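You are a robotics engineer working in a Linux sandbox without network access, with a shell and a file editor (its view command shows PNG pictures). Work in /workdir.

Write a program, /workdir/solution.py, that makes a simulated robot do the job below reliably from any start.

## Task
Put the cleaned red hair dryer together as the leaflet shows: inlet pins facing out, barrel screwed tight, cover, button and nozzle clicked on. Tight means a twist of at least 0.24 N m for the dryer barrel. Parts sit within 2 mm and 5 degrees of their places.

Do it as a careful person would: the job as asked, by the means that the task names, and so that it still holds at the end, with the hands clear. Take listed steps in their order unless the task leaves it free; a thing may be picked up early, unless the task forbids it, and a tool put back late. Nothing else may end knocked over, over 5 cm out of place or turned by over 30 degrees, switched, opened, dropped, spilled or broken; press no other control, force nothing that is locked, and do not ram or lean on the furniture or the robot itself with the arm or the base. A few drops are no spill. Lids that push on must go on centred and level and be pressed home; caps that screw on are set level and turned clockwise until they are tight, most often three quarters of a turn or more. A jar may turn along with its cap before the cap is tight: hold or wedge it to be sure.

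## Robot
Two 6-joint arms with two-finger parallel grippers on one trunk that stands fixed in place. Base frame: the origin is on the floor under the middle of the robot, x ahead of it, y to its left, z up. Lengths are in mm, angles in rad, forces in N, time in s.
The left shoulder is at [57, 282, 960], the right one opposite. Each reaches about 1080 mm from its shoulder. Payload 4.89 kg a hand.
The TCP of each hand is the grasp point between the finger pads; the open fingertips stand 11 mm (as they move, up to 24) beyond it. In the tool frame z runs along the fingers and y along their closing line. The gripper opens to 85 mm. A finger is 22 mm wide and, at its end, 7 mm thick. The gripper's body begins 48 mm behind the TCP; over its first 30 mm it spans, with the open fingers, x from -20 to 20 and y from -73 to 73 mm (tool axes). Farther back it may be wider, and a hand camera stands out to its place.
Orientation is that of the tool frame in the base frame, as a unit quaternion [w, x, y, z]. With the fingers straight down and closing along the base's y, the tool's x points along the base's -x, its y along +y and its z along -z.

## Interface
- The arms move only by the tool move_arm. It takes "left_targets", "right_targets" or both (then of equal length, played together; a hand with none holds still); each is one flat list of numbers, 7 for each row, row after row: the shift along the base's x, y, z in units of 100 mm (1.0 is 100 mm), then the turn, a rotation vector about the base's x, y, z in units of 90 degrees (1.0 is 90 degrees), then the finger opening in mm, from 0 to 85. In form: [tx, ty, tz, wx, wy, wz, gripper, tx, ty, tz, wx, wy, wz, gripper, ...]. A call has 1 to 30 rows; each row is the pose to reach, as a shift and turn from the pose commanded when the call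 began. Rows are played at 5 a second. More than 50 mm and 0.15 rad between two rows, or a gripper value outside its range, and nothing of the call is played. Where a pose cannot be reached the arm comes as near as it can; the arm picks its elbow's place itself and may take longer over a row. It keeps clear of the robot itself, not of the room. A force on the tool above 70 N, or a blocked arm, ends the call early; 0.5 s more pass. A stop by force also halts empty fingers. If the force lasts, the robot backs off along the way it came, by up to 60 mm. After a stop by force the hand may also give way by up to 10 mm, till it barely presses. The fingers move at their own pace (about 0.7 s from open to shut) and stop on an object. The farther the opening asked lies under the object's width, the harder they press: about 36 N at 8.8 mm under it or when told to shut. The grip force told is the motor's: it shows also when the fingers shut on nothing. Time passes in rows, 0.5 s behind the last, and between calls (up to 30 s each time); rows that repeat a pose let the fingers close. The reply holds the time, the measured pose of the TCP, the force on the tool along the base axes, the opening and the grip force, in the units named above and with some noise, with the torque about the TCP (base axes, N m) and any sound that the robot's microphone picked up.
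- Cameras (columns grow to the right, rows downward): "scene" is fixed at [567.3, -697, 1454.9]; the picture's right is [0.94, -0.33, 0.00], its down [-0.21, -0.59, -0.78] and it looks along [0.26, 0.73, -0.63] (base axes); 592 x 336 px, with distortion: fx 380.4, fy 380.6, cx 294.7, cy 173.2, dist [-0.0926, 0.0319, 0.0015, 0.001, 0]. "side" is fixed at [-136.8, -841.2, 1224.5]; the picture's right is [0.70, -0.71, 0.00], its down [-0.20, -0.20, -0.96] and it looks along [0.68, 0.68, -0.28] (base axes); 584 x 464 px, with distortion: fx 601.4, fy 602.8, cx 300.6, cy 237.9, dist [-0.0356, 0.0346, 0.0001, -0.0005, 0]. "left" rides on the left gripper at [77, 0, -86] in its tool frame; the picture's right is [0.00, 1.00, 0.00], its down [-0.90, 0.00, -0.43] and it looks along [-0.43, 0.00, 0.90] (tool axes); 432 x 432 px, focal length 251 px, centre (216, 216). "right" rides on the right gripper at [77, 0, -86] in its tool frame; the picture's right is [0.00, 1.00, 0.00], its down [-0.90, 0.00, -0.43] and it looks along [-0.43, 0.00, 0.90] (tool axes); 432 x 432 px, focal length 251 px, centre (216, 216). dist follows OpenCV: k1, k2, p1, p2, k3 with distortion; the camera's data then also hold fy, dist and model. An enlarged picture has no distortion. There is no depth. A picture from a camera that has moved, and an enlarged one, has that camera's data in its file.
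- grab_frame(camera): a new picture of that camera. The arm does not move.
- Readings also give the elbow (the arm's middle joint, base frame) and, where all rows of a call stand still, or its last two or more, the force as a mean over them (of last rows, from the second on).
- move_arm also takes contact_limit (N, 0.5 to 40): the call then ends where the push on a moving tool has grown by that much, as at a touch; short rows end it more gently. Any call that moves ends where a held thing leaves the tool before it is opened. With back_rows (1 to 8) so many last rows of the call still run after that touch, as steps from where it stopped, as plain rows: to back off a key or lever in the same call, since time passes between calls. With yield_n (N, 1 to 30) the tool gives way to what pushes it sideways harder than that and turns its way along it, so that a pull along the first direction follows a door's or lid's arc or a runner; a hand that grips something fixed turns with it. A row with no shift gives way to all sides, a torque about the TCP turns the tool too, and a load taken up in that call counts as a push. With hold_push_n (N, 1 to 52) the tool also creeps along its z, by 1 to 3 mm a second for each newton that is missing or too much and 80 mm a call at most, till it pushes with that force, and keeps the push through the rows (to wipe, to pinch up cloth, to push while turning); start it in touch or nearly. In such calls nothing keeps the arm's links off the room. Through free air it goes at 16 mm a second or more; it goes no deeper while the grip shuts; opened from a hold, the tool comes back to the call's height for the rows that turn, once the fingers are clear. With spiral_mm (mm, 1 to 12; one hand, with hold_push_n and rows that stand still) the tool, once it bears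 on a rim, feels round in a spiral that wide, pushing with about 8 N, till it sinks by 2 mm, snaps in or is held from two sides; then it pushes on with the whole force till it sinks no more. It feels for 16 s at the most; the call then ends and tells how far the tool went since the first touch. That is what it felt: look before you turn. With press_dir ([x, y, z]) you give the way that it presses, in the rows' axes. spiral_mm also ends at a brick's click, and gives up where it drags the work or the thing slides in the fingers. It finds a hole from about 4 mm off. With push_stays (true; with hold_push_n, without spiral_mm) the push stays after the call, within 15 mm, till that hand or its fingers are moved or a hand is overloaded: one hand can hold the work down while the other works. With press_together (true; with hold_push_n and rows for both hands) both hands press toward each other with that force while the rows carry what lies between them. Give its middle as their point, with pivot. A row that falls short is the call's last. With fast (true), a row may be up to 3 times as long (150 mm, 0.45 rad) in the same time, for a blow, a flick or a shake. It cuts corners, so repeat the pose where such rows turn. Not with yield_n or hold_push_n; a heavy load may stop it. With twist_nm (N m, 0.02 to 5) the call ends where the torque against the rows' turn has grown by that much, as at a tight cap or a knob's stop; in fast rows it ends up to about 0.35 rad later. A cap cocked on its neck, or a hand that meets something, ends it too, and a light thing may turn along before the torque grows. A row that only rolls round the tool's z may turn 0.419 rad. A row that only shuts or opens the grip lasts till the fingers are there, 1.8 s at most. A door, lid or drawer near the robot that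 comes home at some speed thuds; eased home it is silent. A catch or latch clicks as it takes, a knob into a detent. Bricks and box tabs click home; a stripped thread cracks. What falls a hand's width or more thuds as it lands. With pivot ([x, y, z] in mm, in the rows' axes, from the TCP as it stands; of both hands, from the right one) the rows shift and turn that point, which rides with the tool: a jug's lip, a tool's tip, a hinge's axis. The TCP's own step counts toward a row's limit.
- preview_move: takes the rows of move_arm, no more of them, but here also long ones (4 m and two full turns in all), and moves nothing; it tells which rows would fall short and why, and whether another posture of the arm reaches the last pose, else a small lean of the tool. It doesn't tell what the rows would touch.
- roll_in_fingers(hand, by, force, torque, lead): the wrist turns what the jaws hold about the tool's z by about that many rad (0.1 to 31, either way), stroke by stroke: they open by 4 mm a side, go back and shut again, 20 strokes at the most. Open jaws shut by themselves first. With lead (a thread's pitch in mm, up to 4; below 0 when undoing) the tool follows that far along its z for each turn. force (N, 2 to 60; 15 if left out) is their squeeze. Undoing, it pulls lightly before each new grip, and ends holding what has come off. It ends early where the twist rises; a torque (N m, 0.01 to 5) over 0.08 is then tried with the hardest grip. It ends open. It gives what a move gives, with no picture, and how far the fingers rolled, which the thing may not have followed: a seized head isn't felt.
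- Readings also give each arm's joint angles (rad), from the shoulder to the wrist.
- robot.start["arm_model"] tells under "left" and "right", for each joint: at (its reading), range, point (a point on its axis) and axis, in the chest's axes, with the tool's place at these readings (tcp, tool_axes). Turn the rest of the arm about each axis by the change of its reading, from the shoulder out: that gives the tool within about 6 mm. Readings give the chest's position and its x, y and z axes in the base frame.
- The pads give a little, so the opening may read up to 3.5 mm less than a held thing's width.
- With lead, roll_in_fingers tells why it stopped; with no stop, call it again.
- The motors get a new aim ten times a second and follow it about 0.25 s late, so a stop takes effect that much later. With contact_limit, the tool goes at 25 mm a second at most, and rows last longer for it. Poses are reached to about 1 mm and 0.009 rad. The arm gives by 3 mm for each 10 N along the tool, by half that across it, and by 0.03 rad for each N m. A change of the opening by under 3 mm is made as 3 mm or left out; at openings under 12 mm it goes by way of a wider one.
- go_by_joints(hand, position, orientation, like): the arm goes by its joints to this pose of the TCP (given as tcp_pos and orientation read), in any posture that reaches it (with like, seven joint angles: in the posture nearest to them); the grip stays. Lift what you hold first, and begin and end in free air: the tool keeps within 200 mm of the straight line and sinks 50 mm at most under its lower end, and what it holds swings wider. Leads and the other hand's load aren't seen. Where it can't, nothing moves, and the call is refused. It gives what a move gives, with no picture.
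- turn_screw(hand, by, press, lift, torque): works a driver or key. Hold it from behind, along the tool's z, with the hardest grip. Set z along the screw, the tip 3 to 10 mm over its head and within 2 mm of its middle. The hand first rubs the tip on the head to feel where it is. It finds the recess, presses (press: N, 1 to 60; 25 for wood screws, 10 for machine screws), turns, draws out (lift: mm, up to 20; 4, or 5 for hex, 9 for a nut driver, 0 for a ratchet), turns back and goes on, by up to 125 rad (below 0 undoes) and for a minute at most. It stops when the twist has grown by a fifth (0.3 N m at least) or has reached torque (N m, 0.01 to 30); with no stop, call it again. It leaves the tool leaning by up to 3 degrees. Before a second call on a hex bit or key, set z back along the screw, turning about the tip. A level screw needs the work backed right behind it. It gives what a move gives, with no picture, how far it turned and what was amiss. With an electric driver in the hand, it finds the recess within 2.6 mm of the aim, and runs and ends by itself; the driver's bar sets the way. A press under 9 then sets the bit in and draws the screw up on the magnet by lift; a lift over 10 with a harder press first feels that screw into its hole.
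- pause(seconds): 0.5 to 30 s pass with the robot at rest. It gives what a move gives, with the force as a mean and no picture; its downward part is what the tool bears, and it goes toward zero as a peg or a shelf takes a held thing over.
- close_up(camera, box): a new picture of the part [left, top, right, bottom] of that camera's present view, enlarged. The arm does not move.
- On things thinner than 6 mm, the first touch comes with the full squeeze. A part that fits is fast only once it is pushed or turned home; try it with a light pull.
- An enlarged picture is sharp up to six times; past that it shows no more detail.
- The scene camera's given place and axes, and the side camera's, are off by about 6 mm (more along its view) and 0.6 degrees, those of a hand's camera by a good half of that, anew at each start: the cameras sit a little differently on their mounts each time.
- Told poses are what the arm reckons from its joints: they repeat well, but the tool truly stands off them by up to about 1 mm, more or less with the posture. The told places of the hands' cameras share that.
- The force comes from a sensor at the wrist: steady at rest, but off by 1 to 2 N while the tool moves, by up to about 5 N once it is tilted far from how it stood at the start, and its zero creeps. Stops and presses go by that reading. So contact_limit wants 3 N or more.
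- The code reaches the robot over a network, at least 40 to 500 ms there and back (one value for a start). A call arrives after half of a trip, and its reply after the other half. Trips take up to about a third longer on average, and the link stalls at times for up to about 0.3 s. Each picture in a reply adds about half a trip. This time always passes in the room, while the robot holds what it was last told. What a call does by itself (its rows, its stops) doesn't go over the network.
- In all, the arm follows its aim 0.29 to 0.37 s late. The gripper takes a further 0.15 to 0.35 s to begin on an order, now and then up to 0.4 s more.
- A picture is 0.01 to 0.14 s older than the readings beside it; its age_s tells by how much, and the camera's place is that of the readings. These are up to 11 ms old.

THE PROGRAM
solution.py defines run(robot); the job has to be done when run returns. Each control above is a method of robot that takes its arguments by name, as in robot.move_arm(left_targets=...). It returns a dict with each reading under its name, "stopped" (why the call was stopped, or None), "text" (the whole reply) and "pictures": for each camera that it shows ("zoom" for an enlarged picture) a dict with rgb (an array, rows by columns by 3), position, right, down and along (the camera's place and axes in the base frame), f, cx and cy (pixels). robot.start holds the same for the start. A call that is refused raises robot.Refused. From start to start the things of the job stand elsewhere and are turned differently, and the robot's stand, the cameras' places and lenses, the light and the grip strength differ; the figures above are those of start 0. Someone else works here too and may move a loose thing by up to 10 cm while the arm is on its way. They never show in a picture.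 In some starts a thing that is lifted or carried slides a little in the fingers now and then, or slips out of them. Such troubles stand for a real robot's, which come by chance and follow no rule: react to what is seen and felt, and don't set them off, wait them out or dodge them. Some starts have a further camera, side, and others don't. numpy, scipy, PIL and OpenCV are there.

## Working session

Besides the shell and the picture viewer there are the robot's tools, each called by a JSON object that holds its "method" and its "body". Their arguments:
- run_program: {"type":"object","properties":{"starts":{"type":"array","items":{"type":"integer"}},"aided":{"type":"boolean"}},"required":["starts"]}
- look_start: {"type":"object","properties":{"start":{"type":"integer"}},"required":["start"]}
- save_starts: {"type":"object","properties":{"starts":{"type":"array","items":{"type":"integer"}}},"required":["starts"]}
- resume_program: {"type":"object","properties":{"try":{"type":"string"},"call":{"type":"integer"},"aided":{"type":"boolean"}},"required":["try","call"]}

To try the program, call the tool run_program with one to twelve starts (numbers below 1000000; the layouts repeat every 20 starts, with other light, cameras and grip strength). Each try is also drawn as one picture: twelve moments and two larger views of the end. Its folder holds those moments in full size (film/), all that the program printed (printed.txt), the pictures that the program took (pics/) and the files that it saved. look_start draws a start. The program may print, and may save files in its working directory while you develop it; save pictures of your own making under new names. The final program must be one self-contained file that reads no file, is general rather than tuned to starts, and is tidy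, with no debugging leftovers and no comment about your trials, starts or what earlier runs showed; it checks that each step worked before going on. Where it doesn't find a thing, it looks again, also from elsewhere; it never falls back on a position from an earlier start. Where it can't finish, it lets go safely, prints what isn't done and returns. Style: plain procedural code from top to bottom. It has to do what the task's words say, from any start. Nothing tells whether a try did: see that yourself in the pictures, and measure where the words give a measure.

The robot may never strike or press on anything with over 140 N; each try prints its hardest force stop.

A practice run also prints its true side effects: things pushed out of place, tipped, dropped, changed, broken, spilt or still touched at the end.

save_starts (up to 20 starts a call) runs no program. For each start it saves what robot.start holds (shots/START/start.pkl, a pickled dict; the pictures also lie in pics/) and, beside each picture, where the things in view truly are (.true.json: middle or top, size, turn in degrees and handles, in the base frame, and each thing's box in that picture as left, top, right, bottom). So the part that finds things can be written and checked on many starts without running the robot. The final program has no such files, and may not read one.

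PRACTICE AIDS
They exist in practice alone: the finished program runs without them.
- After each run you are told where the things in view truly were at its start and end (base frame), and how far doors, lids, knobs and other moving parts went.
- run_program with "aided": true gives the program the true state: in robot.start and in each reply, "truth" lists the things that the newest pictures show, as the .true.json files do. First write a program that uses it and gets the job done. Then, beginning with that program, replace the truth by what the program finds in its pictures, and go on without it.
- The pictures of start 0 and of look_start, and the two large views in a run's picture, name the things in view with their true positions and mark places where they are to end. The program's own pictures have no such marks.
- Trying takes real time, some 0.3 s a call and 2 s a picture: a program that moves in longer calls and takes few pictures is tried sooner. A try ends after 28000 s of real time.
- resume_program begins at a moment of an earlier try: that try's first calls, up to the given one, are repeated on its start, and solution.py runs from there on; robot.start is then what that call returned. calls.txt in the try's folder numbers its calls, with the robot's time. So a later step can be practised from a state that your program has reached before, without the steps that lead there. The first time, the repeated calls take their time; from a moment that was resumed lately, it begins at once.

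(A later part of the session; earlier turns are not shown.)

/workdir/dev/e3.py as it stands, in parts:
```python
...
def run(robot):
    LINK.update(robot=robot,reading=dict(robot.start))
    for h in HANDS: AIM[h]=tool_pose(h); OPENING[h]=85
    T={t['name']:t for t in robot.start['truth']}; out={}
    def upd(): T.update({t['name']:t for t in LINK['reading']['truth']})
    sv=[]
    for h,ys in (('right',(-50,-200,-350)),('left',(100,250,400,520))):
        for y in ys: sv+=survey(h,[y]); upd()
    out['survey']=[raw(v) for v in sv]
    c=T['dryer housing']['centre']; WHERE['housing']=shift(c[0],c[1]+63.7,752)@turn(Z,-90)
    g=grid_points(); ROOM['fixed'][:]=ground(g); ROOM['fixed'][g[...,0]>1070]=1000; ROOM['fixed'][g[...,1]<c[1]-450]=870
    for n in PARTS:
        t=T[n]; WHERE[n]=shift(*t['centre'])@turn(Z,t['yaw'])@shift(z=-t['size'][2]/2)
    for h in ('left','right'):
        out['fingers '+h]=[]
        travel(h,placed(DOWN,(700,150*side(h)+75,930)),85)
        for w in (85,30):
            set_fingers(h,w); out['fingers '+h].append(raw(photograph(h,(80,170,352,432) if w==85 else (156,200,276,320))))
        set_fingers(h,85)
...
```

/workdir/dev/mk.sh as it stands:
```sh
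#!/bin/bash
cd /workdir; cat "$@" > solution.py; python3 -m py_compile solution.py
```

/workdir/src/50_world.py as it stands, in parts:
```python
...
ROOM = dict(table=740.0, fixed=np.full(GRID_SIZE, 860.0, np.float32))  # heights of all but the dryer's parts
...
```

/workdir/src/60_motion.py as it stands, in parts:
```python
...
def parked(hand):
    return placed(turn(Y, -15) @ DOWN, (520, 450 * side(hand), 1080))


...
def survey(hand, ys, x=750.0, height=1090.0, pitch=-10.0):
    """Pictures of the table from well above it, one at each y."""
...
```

View /workdir/pics/m.png

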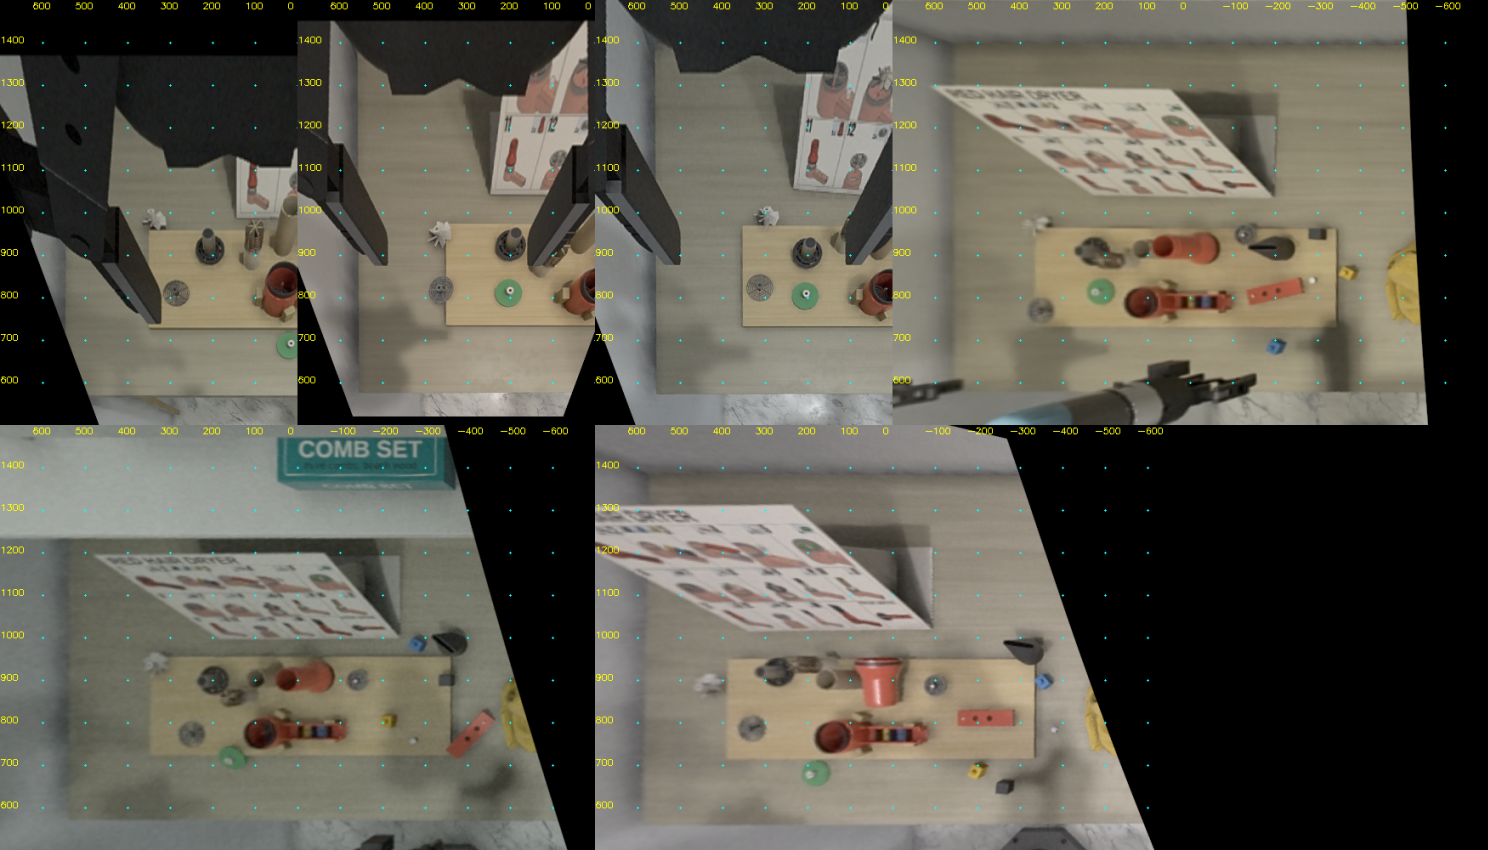

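```bash
cd /workdir
sed -i 's/(520, 450 \* side(hand), 1080)/(500, 300 * side(hand), 1080)/' src/60_motion.py
python3 - <<'E'
s=open('/workdir/dev/e3.py').read()
s=s.replace("""    for h,ys in (('right',(-50,-200,-350)),('left',(100,250,400,520))):
        for y in ys: sv+=survey(h,[y]); upd()
""","""    sv+=survey('left',[100]); upd(); by=T['dryer housing']['centre'][1]+14
    for h,ys in (('left',(by+190,by+340)),('right',(-50,by-240,by-380))):
        for y in ys: sv+=survey(h,[y]); upd()
""").replace("c[1]-450]=870","c[1]-450]=870; ROOM['fixed'][g[...,1]>by+560]=2000")
open('/workdir/dev/e3.py','w').write(s)
E
dev/mk.sh src/*.py dev/e3.py; python3 dev/fake.py 3 7 14
```

```text
3 934 15.118417978286743
7 1000 13.22101616859436
14 1010 15.41525149345398
```

{"method": "run_program", "body": {"starts": [3,5,7,11,12,14,15,18,19,6], "aided": true}}

```text
start 3: the program ran to its end; ended at 331 s after 152 calls; force stops 0; side effects: none; picture: runs/008_start3/film.png
truly, at the start (base frame, mm): lint filter middle [749.0, 198.0, 759.0], turned -93.0 degrees; hair guard middle [786.0, 370.0, 757.0], turned 105.0 degrees; fan wheel middle [881.0, 365.0, 762.0], turned 5.0 degrees; dryer motor middle [883.0, 227.0, 770.0], turned 89.0 degrees; heater coil middle [843.0, 152.0, 785.0], turned 71.0 degrees; heat sleeve middle [902.0, 96.0, 787.0], turned -90.0 degrees; front grille middle [905.0, -112.0, 762.0], turned -90.0 degrees; heat switch middle [888.0, -174.0, 770.0], turned 160.0 degrees; fan switch middle [812.0, -204.0, 770.0], turned -76.0 degrees; cord inlet middle [811.0, -351.0, 753.0], turned -76.0 degrees; dryer barrel middle [913.0, -20.0, 803.0], turned -90.0 degrees; dryer nozzle middle [1035.0, -282.0, 762.0], turned -78.0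 degrees; handle cover middle [681.0, -241.0, 749.0], turned -112.0 degrees; cool button middle [868.0, -278.0, 758.0], turned 138.0 degrees; dryer housing middle [790.0, 11.0, 781.0], turned -90.0 degrees; dryer board middle [845.0, 25.0, 759.0], turned -90.0 degrees
truly, at the end (base frame, mm): lint filter middle [749.0, 198.0, 759.0], turned -93.0 degrees; hair guard middle [786.0, 370.0, 757.0], turned 105.0 degrees; fan wheel middle [881.0, 365.0, 762.0], turned 5.0 degrees; dryer motor middle [883.0, 227.0, 770.0], turned 89.0 degrees; heater coil middle [843.0, 152.0, 785.0], turned 71.0 degrees; heat sleeve middle [902.0, 96.0, 787.0], turned -90.0 degrees; front grille middle [905.0, -112.0, 762.0], turned -90.0 degrees; heat switch middle [888.0, -174.0, 770.0], turned 160.0 degrees; fan switch middle [812.0, -204.0, 770.0], turned -76.0 degrees; cord inlet middle [811.0, -351.0, 753.0], turned -76.0 degrees; dryer barrel middle [913.0, -20.0, 803.0], turned -90.0 degrees; dryer nozzle middle [1035.0, -282.0, 762.0], turned -78.0 degrees; handle cover middle [681.0, -241.0, 749.0], turned -112.0 degrees; cool button middle [868.0, -278.0, 758.0], turned 138.0 degrees; dryer housing middle [790.0, 11.0, 781.0], turned -90.0 degrees; dryer board middle [845.0, 25.0, 759.0], turned -90.0 degrees

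start 5: the program ran to its end; ended at 324 s after 152 calls; force stops 0; side effects: none; picture: runs/008_start5/film.png
truly, at the start (base frame, mm): lint filter middle [801.0, 284.0, 759.0], turned 156.0 degrees; hair guard middle [811.0, 437.0, 754.0], turned -99.0 degrees; fan wheel middle [932.0, 440.0, 758.0], turned 101.0 degrees; dryer motor middle [905.0, 280.0, 770.0], turned -90.0 degrees; heater coil middle [856.0, 209.0, 785.0], turned 88.0 degrees; heat sleeve middle [913.0, 122.0, 787.0], turned -90.0 degrees; front grille middle [905.0, -62.0, 762.0], turned -90.0 degrees; heat switch middle [944.0, -125.0, 770.0], turned 117.0 degrees; fan switch middle [910.0, -328.0, 758.0], turned -112.0 degrees; cord inlet middle [893.0, -295.0, 753.0], turned 161.0 degrees; dryer barrel middle [898.0, 37.0, 784.0], turned -2.0 degrees; dryer nozzle middle [999.0, -200.0, 773.0], turned -103.0 degrees; handle cover middle [666.0, -178.0, 749.0], turned -47.0 degrees; cool button middle [818.0, -308.0, 746.0], turned -49.0 degrees; dryer housing middle [790.0, 61.0, 781.0], turned -90.0 degrees; dryer board middle [845.0, 75.0, 759.0], turned -90.0 degrees
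truly, at the end (base frame, mm): lint filter middle [801.0, 284.0, 759.0], turned 156.0 degrees; hair guard middle [811.0, 437.0, 754.0], turned -99.0 degrees; fan wheel middle [932.0, 440.0, 758.0], turned 101.0 degrees; dryer motor middle [905.0, 280.0, 770.0], turned -90.0 degrees; heater coil middle [856.0, 209.0, 785.0], turned 88.0 degrees; heat sleeve middle [913.0, 122.0, 787.0], turned -90.0 degrees; front grille middle [905.0, -62.0, 762.0], turned -90.0 degrees; heat switch middle [944.0, -125.0, 770.0], turned 117.0 degrees; fan switch middle [910.0, -328.0, 758.0], turned -112.0 degrees; cord inlet middle [893.0, -295.0, 753.0], turned 161.0 degrees; dryer barrel middle [898.0, 37.0, 784.0], turned -2.0 degrees; dryer nozzle middle [999.0, -200.0, 773.0], turned -103.0 degrees; handle cover middle [666.0, -178.0, 749.0], turned -47.0 degrees; cool button middle [818.0, -308.0, 746.0], turned -49.0 degrees; dryer leaflet middle [1129.0, 112.0, 873.0], turned -90.0 degrees; dryer board middle [845.0, 75.0, 759.0], turned -90.0 degrees

start 7: the program ran to its end; ended at 320 s after 149 calls; force stops 0; side effects: none; picture: runs/008_start7/film.png
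truly, at the start (base frame, mm): lint filter middle [696.0, 181.0, 747.0], turned -76.0 degrees; hair guard middle [801.0, 315.0, 757.0], turned 28.0 degrees; fan wheel middle [897.0, 424.0, 750.0], turned 100.0 degrees; dryer motor middle [929.0, 251.0, 770.0], turned 17.0 degrees; heater coil middle [945.0, 140.0, 785.0], turned -173.0 degrees; heat sleeve middle [913.0, 72.0, 787.0], turned -90.0 degrees; front grille middle [899.0, -103.0, 762.0], turned -36.0 degrees; heat switch middle [705.0, -199.0, 758.0], turned 64.0 degrees; fan switch middle [908.0, -348.0, 758.0], turned -52.0 degrees; cord inlet middle [667.0, -260.0, 753.0], turned 174.0 degrees; dryer barrel middle [907.0, -5.0, 784.0], turned 177.0 degrees; dryer nozzle middle [980.0, -318.0, 779.0], turned 81.0 degrees; handle cover middle [825.0, -220.0, 761.0], turned -90.0 degrees; cool button middle [797.0, -370.0, 747.0], turned -15.0 degrees; dryer housing middle [790.0, 11.0, 781.0], turned -90.0 degrees; yellow t-shirt middle [853.0, -535.0, 775.0], its own corners (two of the hem, then the upper outer ends) [[773.0, -529.0, 742.0], [852.0, -510.0, 741.0], [870.0, -634.0, 741.0], [793.0, -462.0, 743.0]], the middle of its top edge [946.0, -587.0, 742.0], 18% lying open
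truly, at the end (base frame, mm): lint filter middle [696.0, 181.0, 747.0], turned -76.0 degrees; hair guard middle [801.0, 315.0, 757.0], turned 28.0 degrees; fan wheel middle [897.0, 424.0, 750.0], turned 100.0 degrees; dryer motor middle [929.0, 251.0, 770.0], turned 17.0 degrees; heater coil middle [945.0, 140.0, 785.0], turned -173.0 degrees; heat sleeve middle [913.0, 72.0, 787.0], turned -90.0 degrees; front grille middle [899.0, -103.0, 762.0], turned -36.0 degrees; heat switch middle [705.0, -199.0, 758.0], turned 64.0 degrees; fan switch middle [908.0, -348.0, 758.0], turned -52.0 degrees; cord inlet middle [667.0, -260.0, 753.0], turned 174.0 degrees; dryer barrel middle [907.0, -5.0, 784.0], turned 177.0 degrees; dryer nozzle middle [980.0, -318.0, 779.0], turned 81.0 degrees; handle cover middle [825.0, -220.0, 761.0], turned -90.0 degrees; cool button middle [797.0, -370.0, 747.0], turned -15.0 degrees; dryer leaflet middle [1123.0, 127.0, 873.0], turned -89.0 degrees; dryer housing middle [790.0, 11.0, 781.0], turned -90.0 degrees

start 11: the program ran to its end; ended at 328 s after 156 calls; force stops 0; side effects: none; picture: runs/008_start11/film.png
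truly, at the start (base frame, mm): lint filter middle [792.0, 270.0, 759.0], turned 136.0 degrees; hair guard middle [811.0, 413.0, 757.0], turned 157.0 degrees; fan wheel middle [979.0, 492.0, 756.0], turned -9.0 degrees; dryer motor middle [905.0, 330.0, 770.0], turned -90.0 degrees; heater coil middle [923.0, 254.0, 785.0], turned 38.0 degrees; heat sleeve middle [920.0, 183.0, 787.0], turned -59.0 degrees; front grille middle [905.0, -12.0, 762.0], turned -90.0 degrees; heat switch middle [667.0, -79.0, 758.0], turned -139.0 degrees; fan switch middle [684.0, -136.0, 758.0], turned 114.0 degrees; cord inlet middle [788.0, -249.0, 754.0], turned -38.0 degrees; dryer barrel middle [687.0, 224.0, 777.0], turned 21.0 degrees; dryer nozzle middle [984.0, -148.0, 779.0], turned -98.0 degrees; handle cover middle [778.0, -100.0, 761.0], turned 174.0 degrees; cool button middle [877.0, -163.0, 758.0], turned 87.0 degrees; dryer housing middle [790.0, 111.0, 781.0], turned -90.0 degrees
truly, at the end (base frame, mm): lint filter middle [792.0, 270.0, 759.0], turned 136.0 degrees; hair guard middle [811.0, 413.0, 757.0], turned 157.0 degrees; fan wheel middle [979.0, 492.0, 756.0], turned -9.0 degrees; dryer motor middle [905.0, 330.0, 770.0], turned -90.0 degrees; heater coil middle [923.0, 254.0, 785.0], turned 38.0 degrees; heat sleeve middle [920.0, 183.0, 787.0], turned -59.0 degrees; front grille middle [905.0, -12.0, 762.0], turned -90.0 degrees; heat switch middle [667.0, -79.0, 758.0], turned -139.0 degrees; fan switch middle [684.0, -136.0, 758.0], turned 114.0 degrees; cord inlet middle [788.0, -249.0, 754.0], turned -38.0 degrees; dryer barrel middle [687.0, 224.0, 777.0], turned 21.0 degrees; dryer nozzle middle [984.0, -148.0, 779.0], turned -98.0 degrees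; handle cover middle [778.0, -100.0, 761.0], turned 174.0 degrees; cool button middle [877.0, -163.0, 758.0], turned 87.0 degrees; dryer leaflet middle [1131.0, 222.0, 873.0], turned -93.0 degrees; dryer board middle [845.0, 125.0, 759.0], turned -90.0 degrees

start 12: the program ran to its end; ended at 331 s after 157 calls; force stops 0; side effects: none; picture: runs/008_start12/film.png
truly, at the start (base frame, mm): lint filter middle [742.0, 296.0, 759.0], turned -24.0 degrees; hair guard middle [767.0, 400.0, 757.0], turned -178.0 degrees; fan wheel middle [875.0, 436.0, 762.0], turned -157.0 degrees; dryer motor middle [932.0, 296.0, 770.0], turned -20.0 degrees; heater coil middle [830.0, 311.0, 785.0], turned -144.0 degrees; heat sleeve middle [685.0, 95.0, 775.0], turned -158.0 degrees; front grille middle [906.0, -33.0, 762.0], turned -164.0 degrees; heat switch middle [670.0, -121.0, 758.0], turned -149.0 degrees; fan switch middle [976.0, -252.0, 758.0], turned -82.0 degrees; cord inlet middle [694.0, -239.0, 753.0], turned 82.0 degrees; dryer barrel middle [882.0, 64.0, 784.0], turned -121.0 degrees; dryer nozzle middle [1002.0, -185.0, 773.0], turned -163.0 degrees; handle cover middle [810.0, -269.0, 757.0], turned -82.0 degrees; cool button middle [864.0, -192.0, 758.0], turned 156.0 degrees; dryer housing middle [790.0, 111.0, 781.0], turned -90.0 degrees; dryer board middle [845.0, 125.0, 759.0], turned -90.0 degrees
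truly, at the end (base frame, mm): lint filter middle [742.0, 296.0, 759.0], turned -24.0 degrees; hair guard middle [767.0, 400.0, 757.0], turned -178.0 degrees; fan wheel middle [875.0, 436.0, 762.0], turned -157.0 degrees; dryer motor middle [932.0, 296.0, 770.0], turned -20.0 degrees; heater coil middle [830.0, 311.0, 785.0], turned -144.0 degrees; heat sleeve middle [685.0, 95.0, 775.0], turned -158.0 degrees; front grille middle [906.0, -33.0, 762.0], turned -164.0 degrees; heat switch middle [670.0, -121.0, 758.0], turned -149.0 degrees; fan switch middle [976.0, -252.0, 758.0], turned -82.0 degrees; cord inlet middle [694.0, -239.0, 753.0], turned 82.0 degrees; dryer barrel middle [882.0, 64.0, 784.0], turned -121.0 degrees; dryer nozzle middle [1002.0, -185.0, 773.0], turned -163.0 degrees; handle cover middle [810.0, -269.0, 757.0], turned -82.0 degrees; cool button middle [864.0, -192.0, 758.0], turned 156.0 degrees; dryer housing middle [790.0, 111.0, 781.0], turned -90.0 degrees; dryer board middle [845.0, 125.0, 759.0], turned -90.0 degrees

start 14: the program ran to its end; ended at 315 s after 152 calls; force stops 0; side effects: none; picture: runs/008_start14/film.png
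truly, at the start (base frame, mm): lint filter middle [740.0, 308.0, 759.0], turned 35.0 degrees; hair guard middle [784.0, 528.0, 745.0], turned -23.0 degrees; fan wheel middle [934.0, 509.0, 750.0], turned 36.0 degrees; dryer motor middle [928.0, 383.0, 770.0], turned 31.0 degrees; heater coil middle [894.0, 280.0, 785.0], turned 113.0 degrees; heat sleeve middle [927.0, 162.0, 787.0], turned -17.0 degrees; front grille middle [905.0, -12.0, 762.0], turned -90.0 degrees; heat switch middle [872.0, -257.0, 758.0], turned 154.0 degrees; fan switch middle [685.0, -91.0, 758.0], turned 75.0 degrees; cord inlet middle [761.0, -249.0, 753.0], turned 43.0 degrees; dryer barrel middle [688.0, 91.0, 777.0], turned 45.0 degrees; dryer nozzle middle [977.0, -219.0, 779.0], turned 103.0 degrees; handle cover middle [792.0, -43.0, 761.0], turned -162.0 degrees; cool button middle [828.0, -194.0, 758.0], turned -178.0 degrees; dryer housing middle [790.0, 111.0, 781.0], turned -90.0 degrees
truly, at the end (base frame, mm): lint filter middle [740.0, 308.0, 759.0], turned 35.0 degrees; hair guard middle [784.0, 528.0, 745.0], turned -23.0 degrees; fan wheel middle [934.0, 509.0, 750.0], turned 36.0 degrees; dryer motor middle [928.0, 383.0, 770.0], turned 31.0 degrees; heater coil middle [894.0, 280.0, 785.0], turned 113.0 degrees; heat sleeve middle [927.0, 162.0, 787.0], turned -17.0 degrees; front grille middle [905.0, -12.0, 762.0], turned -90.0 degrees; heat switch middle [872.0, -257.0, 758.0], turned 154.0 degrees; fan switch middle [685.0, -91.0, 758.0], turned 75.0 degrees; cord inlet middle [761.0, -249.0, 753.0], turned 43.0 degrees; dryer barrel middle [688.0, 91.0, 777.0], turned 45.0 degrees; dryer nozzle middle [977.0, -219.0, 779.0], turned 103.0 degrees; handle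 cover middle [792.0, -43.0, 761.0], turned -162.0 degrees; cool button middle [828.0, -194.0, 758.0], turned -178.0 degrees; dryer housing middle [790.0, 111.0, 781.0], turned -90.0 degrees; dryer board middle [845.0, 125.0, 759.0], turned -90.0 degrees

start 15: the program ran to its end; ended at 295 s after 149 calls; force stops 0; side effects: none; picture: runs/008_start15/film.png
truly, at the start (base frame, mm): lint filter middle [774.0, 210.0, 759.0], turned -170.0 degrees; hair guard middle [783.0, 354.0, 757.0], turned -5.0 degrees; fan wheel middle [868.0, 404.0, 750.0], turned -156.0 degrees; dryer motor middle [888.0, 234.0, 770.0], turned -93.0 degrees; heater coil middle [913.0, 145.0, 785.0], turned -90.0 degrees; heat sleeve middle [913.0, 72.0, 787.0], turned -90.0 degrees; front grille middle [905.0, -112.0, 762.0], turned -90.0 degrees; heat switch middle [1001.0, -163.0, 754.0], turned 109.0 degrees; fan switch middle [866.0, -376.0, 758.0], turned -179.0 degrees; cord inlet middle [701.0, -296.0, 753.0], turned -119.0 degrees; dryer barrel middle [886.0, -34.0, 784.0], turned -85.0 degrees; dryer nozzle middle [697.0, -228.0, 773.0], turned 72.0 degrees; handle cover middle [991.0, -272.0, 749.0], turned -96.0 degrees; cool button middle [854.0, -228.0, 758.0], turned -15.0 degrees; yellow t-shirt middle [853.0, -535.0, 775.0], its own corners (two of the hem, then the upper outer ends) [[773.0, -529.0, 742.0], [852.0, -510.0, 741.0], [870.0, -634.0, 741.0], [793.0, -462.0, 743.0]], the middle of its top edge [946.0, -587.0, 742.0], 18% lying open; dryer housing middle [790.0, 11.0, 781.0], turned -90.0 degrees
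truly, at the end (base frame, mm): lint filter middle [774.0, 210.0, 759.0], turned -170.0 degrees; hair guard middle [783.0, 354.0, 757.0], turned -5.0 degrees; fan wheel middle [868.0, 404.0, 750.0], turned -156.0 degrees; dryer motor middle [888.0, 234.0, 770.0], turned -93.0 degrees; heater coil middle [913.0, 145.0, 785.0], turned -90.0 degrees; heat sleeve middle [913.0, 72.0, 787.0], turned -90.0 degrees; front grille middle [905.0, -112.0, 762.0], turned -90.0 degrees; heat switch middle [1001.0, -163.0, 754.0], turned 109.0 degrees; fan switch middle [866.0, -376.0, 758.0], turned -179.0 degrees; cord inlet middle [701.0, -296.0, 753.0], turned -119.0 degrees; dryer barrel middle [886.0, -34.0, 784.0], turned -85.0 degrees; dryer nozzle middle [697.0, -228.0, 773.0], turned 72.0 degrees; handle cover middle [991.0, -272.0, 749.0], turned -96.0 degrees; cool button middle [854.0, -228.0, 758.0], turned -15.0 degrees; dryer housing middle [790.0, 11.0, 781.0], turned -90.0 degrees; dryer board middle [845.0, 25.0, 759.0], turned -90.0 degrees

start 18: the program ran to its end; ended at 299 s after 149 calls; force stops 0; side effects: none; picture: runs/008_start18/film.png
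truly, at the start (base frame, mm): lint filter middle [698.0, 188.0, 747.0], turned 102.0 degrees; hair guard middle [805.0, 480.0, 756.0], turned -7.0 degrees; fan wheel middle [961.0, 475.0, 761.0], turned 67.0 degrees; dryer motor middle [944.0, 309.0, 770.0], turned 171.0 degrees; heater coil middle [874.0, 232.0, 785.0], turned -81.0 degrees; heat sleeve middle [913.0, 172.0, 787.0], turned -90.0 degrees; front grille middle [817.0, -38.0, 762.0], turned -78.0 degrees; heat switch middle [978.0, -105.0, 758.0], turned -92.0 degrees; fan switch middle [695.0, -67.0, 758.0], turned -119.0 degrees; cord inlet middle [829.0, -148.0, 765.0], turned 143.0 degrees; dryer barrel middle [890.0, 69.0, 784.0], turned 98.0 degrees; dryer nozzle middle [913.0, -103.0, 785.0], turned -90.0 degrees; handle cover middle [892.0, -256.0, 755.0], turned 151.0 degrees; cool button middle [641.0, -206.0, 746.0], turned 37.0 degrees; dryer housing middle [790.0, 111.0, 781.0], turned -90.0 degrees; dryer board middle [845.0, 125.0, 759.0], turned -90.0 degrees
truly, at the end (base frame, mm): lint filter middle [698.0, 188.0, 747.0], turned 102.0 degrees; hair guard middle [805.0, 480.0, 756.0], turned -7.0 degrees; fan wheel middle [961.0, 475.0, 761.0], turned 67.0 degrees; dryer motor middle [944.0, 309.0, 770.0], turned 171.0 degrees; heater coil middle [874.0, 232.0, 785.0], turned -81.0 degrees; heat sleeve middle [913.0, 172.0, 787.0], turned -90.0 degrees; front grille middle [817.0, -38.0, 762.0], turned -78.0 degrees; heat switch middle [978.0, -105.0, 758.0], turned -92.0 degrees; fan switch middle [695.0, -67.0, 758.0], turned -119.0 degrees; cord inlet middle [829.0, -148.0, 765.0], turned 143.0 degrees; dryer barrel middle [890.0, 69.0, 784.0], turned 98.0 degrees; dryer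 nozzle middle [913.0, -103.0, 785.0], turned -90.0 degrees; handle cover middle [892.0, -256.0, 755.0], turned 151.0 degrees; cool button middle [641.0, -206.0, 746.0], turned 37.0 degrees; dryer housing middle [790.0, 111.0, 781.0], turned -90.0 degrees; dryer board middle [845.0, 125.0, 759.0], turned -90.0 degrees

start 19: the program ran to its end; ended at 307 s after 152 calls; force stops 0; side effects: none; picture: runs/008_start19/film.png
truly, at the start (base frame, mm): lint filter middle [716.0, 261.0, 755.0], turned 135.0 degrees; hair guard middle [834.0, 343.0, 757.0], turned 36.0 degrees; fan wheel middle [988.0, 404.0, 756.0], turned -88.0 degrees; dryer motor middle [938.0, 286.0, 770.0], turned 26.0 degrees; heater coil middle [913.0, 195.0, 785.0], turned -90.0 degrees; heat sleeve middle [698.0, -28.0, 775.0], turned 94.0 degrees; front grille middle [905.0, -62.0, 762.0], turned -90.0 degrees; heat switch middle [706.0, -92.0, 758.0], turned -23.0 degrees; fan switch middle [999.0, -223.0, 752.0], turned 10.0 degrees; cord inlet middle [748.0, -305.0, 753.0], turned 26.0 degrees; dryer barrel middle [652.0, 57.0, 772.0], turned -179.0 degrees; dryer nozzle middle [682.0, -167.0, 773.0], turned 129.0 degrees; handle cover middle [825.0, -170.0, 761.0], turned -90.0 degrees; cool button middle [804.0, -311.0, 746.0], turned 24.0 degrees; dryer housing middle [790.0, 61.0, 781.0], turned -90.0 degrees; dryer board middle [845.0, 75.0, 759.0], turned -90.0 degrees
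truly, at the end (base frame, mm): lint filter middle [716.0, 261.0, 755.0], turned 135.0 degrees; hair guard middle [834.0, 343.0, 757.0], turned 36.0 degrees; fan wheel middle [988.0, 404.0, 756.0], turned -88.0 degrees; dryer motor middle [938.0, 286.0, 770.0], turned 26.0 degrees; heater coil middle [913.0, 195.0, 785.0], turned -90.0 degrees; heat sleeve middle [698.0, -28.0, 775.0], turned 94.0 degrees; front grille middle [905.0, -62.0, 762.0], turned -90.0 degrees; heat switch middle [706.0, -92.0, 758.0], turned -23.0 degrees; fan switch middle [999.0, -223.0, 752.0], turned 10.0 degrees; cord inlet middle [748.0, -305.0, 753.0], turned 26.0 degrees; dryer barrel middle [652.0, 57.0, 772.0], turned -179.0 degrees; dryer nozzle middle [682.0, -167.0, 773.0], turned 129.0 degrees; handle cover middle [825.0, -170.0, 761.0], turned -90.0 degrees; cool button middle [804.0, -311.0, 746.0], turned 24.0 degrees; dryer leaflet middle [1129.0, 158.0, 873.0], turned -90.0 degrees; dryer board middle [845.0, 75.0, 759.0], turned -90.0 degrees

start 6: the program ran to its end; ended at 309 s after 149 calls; force stops 0; side effects: none; picture: runs/008_start6/film.png
truly, at the start (base frame, mm): lint filter middle [743.0, 197.0, 759.0], turned 0.0 degrees; hair guard middle [773.0, 320.0, 757.0], turned -150.0 degrees; fan wheel middle [965.0, 388.0, 758.0], turned -142.0 degrees; dryer motor middle [905.0, 230.0, 770.0], turned -90.0 degrees; heater coil middle [955.0, 133.0, 785.0], turned -170.0 degrees; heat sleeve middle [913.0, 72.0, 787.0], turned -90.0 degrees; front grille middle [905.0, -112.0, 762.0], turned -90.0 degrees; heat switch middle [735.0, -171.0, 770.0], turned -117.0 degrees; fan switch middle [987.0, -308.0, 752.0], turned 128.0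 degrees; cord inlet middle [688.0, -307.0, 753.0], turned -9.0 degrees; dryer barrel middle [913.0, -20.0, 803.0], turned -90.0 degrees; dryer nozzle middle [809.0, -371.0, 773.0], turned -120.0 degrees; handle cover middle [825.0, -220.0, 761.0], turned -90.0 degrees; cool button middle [915.0, -240.0, 758.0], turned -72.0 degrees; dryer housing middle [790.0, 11.0, 781.0], turned -90.0 degrees; dryer board middle [845.0, 25.0, 759.0], turned -90.0 degrees
truly, at the end (base frame, mm): lint filter middle [743.0, 197.0, 759.0], turned 0.0 degrees; hair guard middle [773.0, 320.0, 757.0], turned -150.0 degrees; fan wheel middle [965.0, 388.0, 758.0], turned -142.0 degrees; dryer motor middle [905.0, 230.0, 770.0], turned -90.0 degrees; heater coil middle [955.0, 133.0, 785.0], turned -170.0 degrees; heat sleeve middle [913.0, 72.0, 787.0], turned -90.0 degrees; front grille middle [905.0, -112.0, 762.0], turned -90.0 degrees; heat switch middle [735.0, -171.0, 770.0], turned -117.0 degrees; fan switch middle [987.0, -308.0, 752.0], turned 128.0 degrees; cord inlet middle [688.0, -307.0, 753.0], turned -9.0 degrees; dryer barrel middle [913.0, -20.0, 803.0], turned -90.0 degrees; dryer nozzle middle [809.0, -371.0, 773.0], turned -120.0 degrees; handle cover middle [825.0, -220.0, 761.0], turned -90.0 degrees; cool button middle [915.0, -240.0, 758.0], turned -72.0 degrees; dryer board middle [845.0, 25.0, 759.0], turned -90.0 degrees; dryer housing middle [790.0, 11.0, 781.0], turned -90.0 degrees
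```

```bash
cd /workdir; ls runs/*/data.pkl
```

```text
runs/008_start11/data.pkl
runs/008_start12/data.pkl
runs/008_start14/data.pkl
runs/008_start15/data.pkl
runs/008_start18/data.pkl
runs/008_start19/data.pkl
runs/008_start3/data.pkl
runs/008_start5/data.pkl
runs/008_start6/data.pkl
runs/008_start7/data.pkl
```

```bash
cd /workdir && wc -l src/*.py dev/*.py && cat src/00_head.py src/10_mesh.py
```

```text
   83 src/00_head.py
   82 src/10_mesh.py
  106 src/20_parts.py
  136 src/30_vision.py
   79 src/40_arm.py
  122 src/50_world.py
  147 src/60_motion.py
   16 dev/cal1.py
   47 dev/cal2.py
   16 dev/e1.py
   31 dev/e2.py
   34 dev/e3.py
   27 dev/fake.py
   11 dev/g1.py
   46 dev/hough.py
   55 dev/lib0.py
   24 dev/meas.py
   15 dev/mont.py
   53 dev/par.py
   20 dev/rect.py
   19 dev/room.py
    8 dev/showparts.py
 1177 total
"""Assembles the red hair dryer in the order of its leaflet.

Parts are found in the hand cameras by matching small edge models, stood upright where they lie or are out of
reach, measured again in the fingers, fitted by feel and checked by eye. Lengths are in mm, angles in degrees.
"""
from functools import lru_cache
from itertools import product

import cv2
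import numpy as np
from scipy.spatial.transform import Rotation

HANDS = ("left", "right")
X, Y, Z = np.eye(3)


# ---------------------------------------------------------------- poses (4 x 4 matrices)

def unit(v):
    v = np.asarray(v, float)
    return v / (np.linalg.norm(v, axis=-1, keepdims=True) + 1e-12)


def shift(x=0.0, y=0.0, z=0.0):
    pose = np.eye(4)
    pose[:3, 3] = x, y, z
    return pose


def spin(rotvec):
    """A turn about the origin, given as a rotation vector in rad."""
    pose = np.eye(4)
    pose[:3, :3] = cv2.Rodrigues(np.asarray(rotvec, float))[0]
    return pose


def turn(axis, degrees):
    return spin(unit(axis) * np.radians(degrees))


def about(point, motion):
    """The same motion with its centre moved to the point."""
    return shift(*point) @ motion @ shift(*-np.asarray(point, float))


def placed(pose, point):
    pose = pose.copy()
    pose[:3, 3] = point
    return pose


def inv(pose):
    return np.linalg.inv(pose)


def apply(pose, points):
    return np.asarray(points) @ pose[:3, :3].T + pose[:3, 3]


def rotvec_between(start, end):
    return Rotation.from_matrix(end[:3, :3] @ start[:3, :3].T).as_rotvec()


def angle(a, b):
    return np.degrees(np.arccos(np.clip(unit(a) @ unit(b), -1, 1)))


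def heading(v):
    return np.degrees(np.arctan2(v[1], v[0]))


def align(a, b):
    """The shortest turn that takes direction a to direction b."""
    axis = np.cross(unit(a), unit(b))
    if np.linalg.norm(axis) < 1e-6:
        axis = np.cross(a, X if abs(unit(a)[0]) < 0.9 else Y)
    return turn(axis, angle(a, b))


def between(start, end, share):
    pose = spin(rotvec_between(start, end) * share) @ start
    return placed(pose, start[:3, 3] + share * (end[:3, 3] - start[:3, 3]))


# ---------------------------------------------------------------- shapes

def circle(radius, z, x=0.0, y=0.0, n=40):
    a = np.arange(n) * 2 * np.pi / n
    return np.stack([x + radius * np.cos(a), y + radius * np.sin(a), np.full(n, float(z))], 1)


def loft(colour, rings):
    """A skin over closed rings of points. Outside is on the right as the rings follow each other."""
    a = np.array(rings, float)
    b = np.roll(a, -1, 1)
    normal = unit(np.cross(b[1:] - a[:-1], a[1:] - b[:-1]))
    faces = np.concatenate([np.stack([a[:-1], b[:-1], b[1:]], 2), np.stack([a[:-1], b[1:], a[1:]], 2)])
    lengthwise = np.stack([a[:-1], a[1:], normal, np.roll(normal, 1, 1)], 2)
    round_about = np.stack([a[1:-1], b[1:-1], normal[:-1], normal[1:]], 2)
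    edges = np.concatenate([lengthwise, round_about]).reshape(-1, 4, 3)
    return dict(colour=colour, faces=faces.reshape(-1, 3, 3), edges=edges, drawn=False)


def lathe(colour, profile, x=0.0, y=0.0, n=40):
    """A round solid from (radius, height) pairs that run from below, up the outside and inward over the top."""
    return loft(colour, [circle(r, z, x, y, n) for r, z in profile])


def tube(colour, inner, outer, low, high, x=0.0, y=0.0, n=40):
    profile = [(inner, low), (outer, low), (outer, high), (inner, high)]
    return lathe(colour, profile + ([(inner, low), (outer, low)] if inner else []), x, y, n)


def block(colour, xs, ys, zs, bevel=0.0):
    def ring(inset, z):
        (x0, x1), (y0, y1), c = np.add(xs, (inset, -inset)), np.add(ys, (inset, -inset)), bevel - inset
        corners = [(x0 + c, y0), (x1 - c, y0), (x1, y0 + c), (x1, y1 - c), (x1 - c, y1), (x0 + c, y1), (x0, y1 - c),
                   (x0, y0 + c)]
        return [(x, y, z) for x, y in corners[::1 if bevel else 2]]

    low, high = zs
    sides = [ring(0, low + bevel), ring(0, high - bevel)]
    if bevel:
        sides = [ring(bevel, low)] + sides + [ring(bevel, high)]
    caps = [[(np.mean(xs), np.mean(ys), z)] * len(sides[0]) for z in zs]
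    return loft(colour, caps[:1] + sides + caps[1:])


def mark(ring, normal=Z):
    """A closed line that shows on a flat face: a hole's or a slot's rim, or the border of a colour."""
    normals = np.broadcast_to(normal, ring.shape)
    return dict(colour=None, faces=np.zeros((0, 3, 3)), drawn=True,
                edges=np.stack([ring, np.roll(ring, -1, 0), normals, normals], 1))


def moved(pose, solid):
    edges = np.concatenate([apply(pose, solid["edges"][:, :2]), solid["edges"][:, 2:] @ pose[:3, :3].T], 1)
    return dict(solid, faces=apply(pose, solid["faces"]), edges=edges)


def shape(*solids, spacing=2.5):
    """Joins solids, and spreads sample points over their edges and their faces."""
    edges = np.concatenate([s["edges"] for s in solids])
    drawn = np.concatenate([np.full(len(s["edges"]), s["drawn"]) for s in solids])
    length = np.linalg.norm(edges[:, 1] - edges[:, 0], axis=1)
    bend = np.sum(edges[:, 2] * edges[:, 3], 1)
    keep = (length > 0.7) & (drawn | (bend < 0.9999)) & (np.linalg.norm(edges[:, 2:], axis=2).min(1) > 0.5)
    edges, sharp, length = edges[keep], (drawn | (bend < 0.6))[keep], length[keep]
    count = np.ceil(length / spacing).astype(int)
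    i = np.repeat(np.arange(len(edges)), count)
    share = (np.concatenate([np.arange(n) for n in count]) + 0.5) / count[i]
    step = edges[i, 1] - edges[i, 0]

    faces = np.concatenate([s["faces"] for s in solids])
    colours = np.concatenate([[s["colour"]] * len(s["faces"]) for s in solids])
    normals = np.cross(faces[:, 1] - faces[:, 0], faces[:, 2] - faces[:, 0])
    area = np.linalg.norm(normals, axis=1) / 2
    faces, colours, normals, area = (v[area > 1e-3] for v in (faces, colours, unit(normals), area))
    j = np.searchsorted(np.cumsum(area), np.arange(2, area.sum(), 4.0))
    mix = np.random.default_rng(0).dirichlet((1, 1, 1), len(j))
    return dict(points=edges[i, 0] + share[:, None] * step, tangents=unit(step), normals=edges[i, 2:],
                sharp=sharp[i], length=(length / count)[i], faces=faces, face_normals=normals,
                corners=np.unique(faces.reshape(-1, 3).round(3), axis=0),
                skin=np.einsum("ij,ijk->ik", mix, faces[j]), skin_normals=normals[j], skin_colours=colours[j])
```

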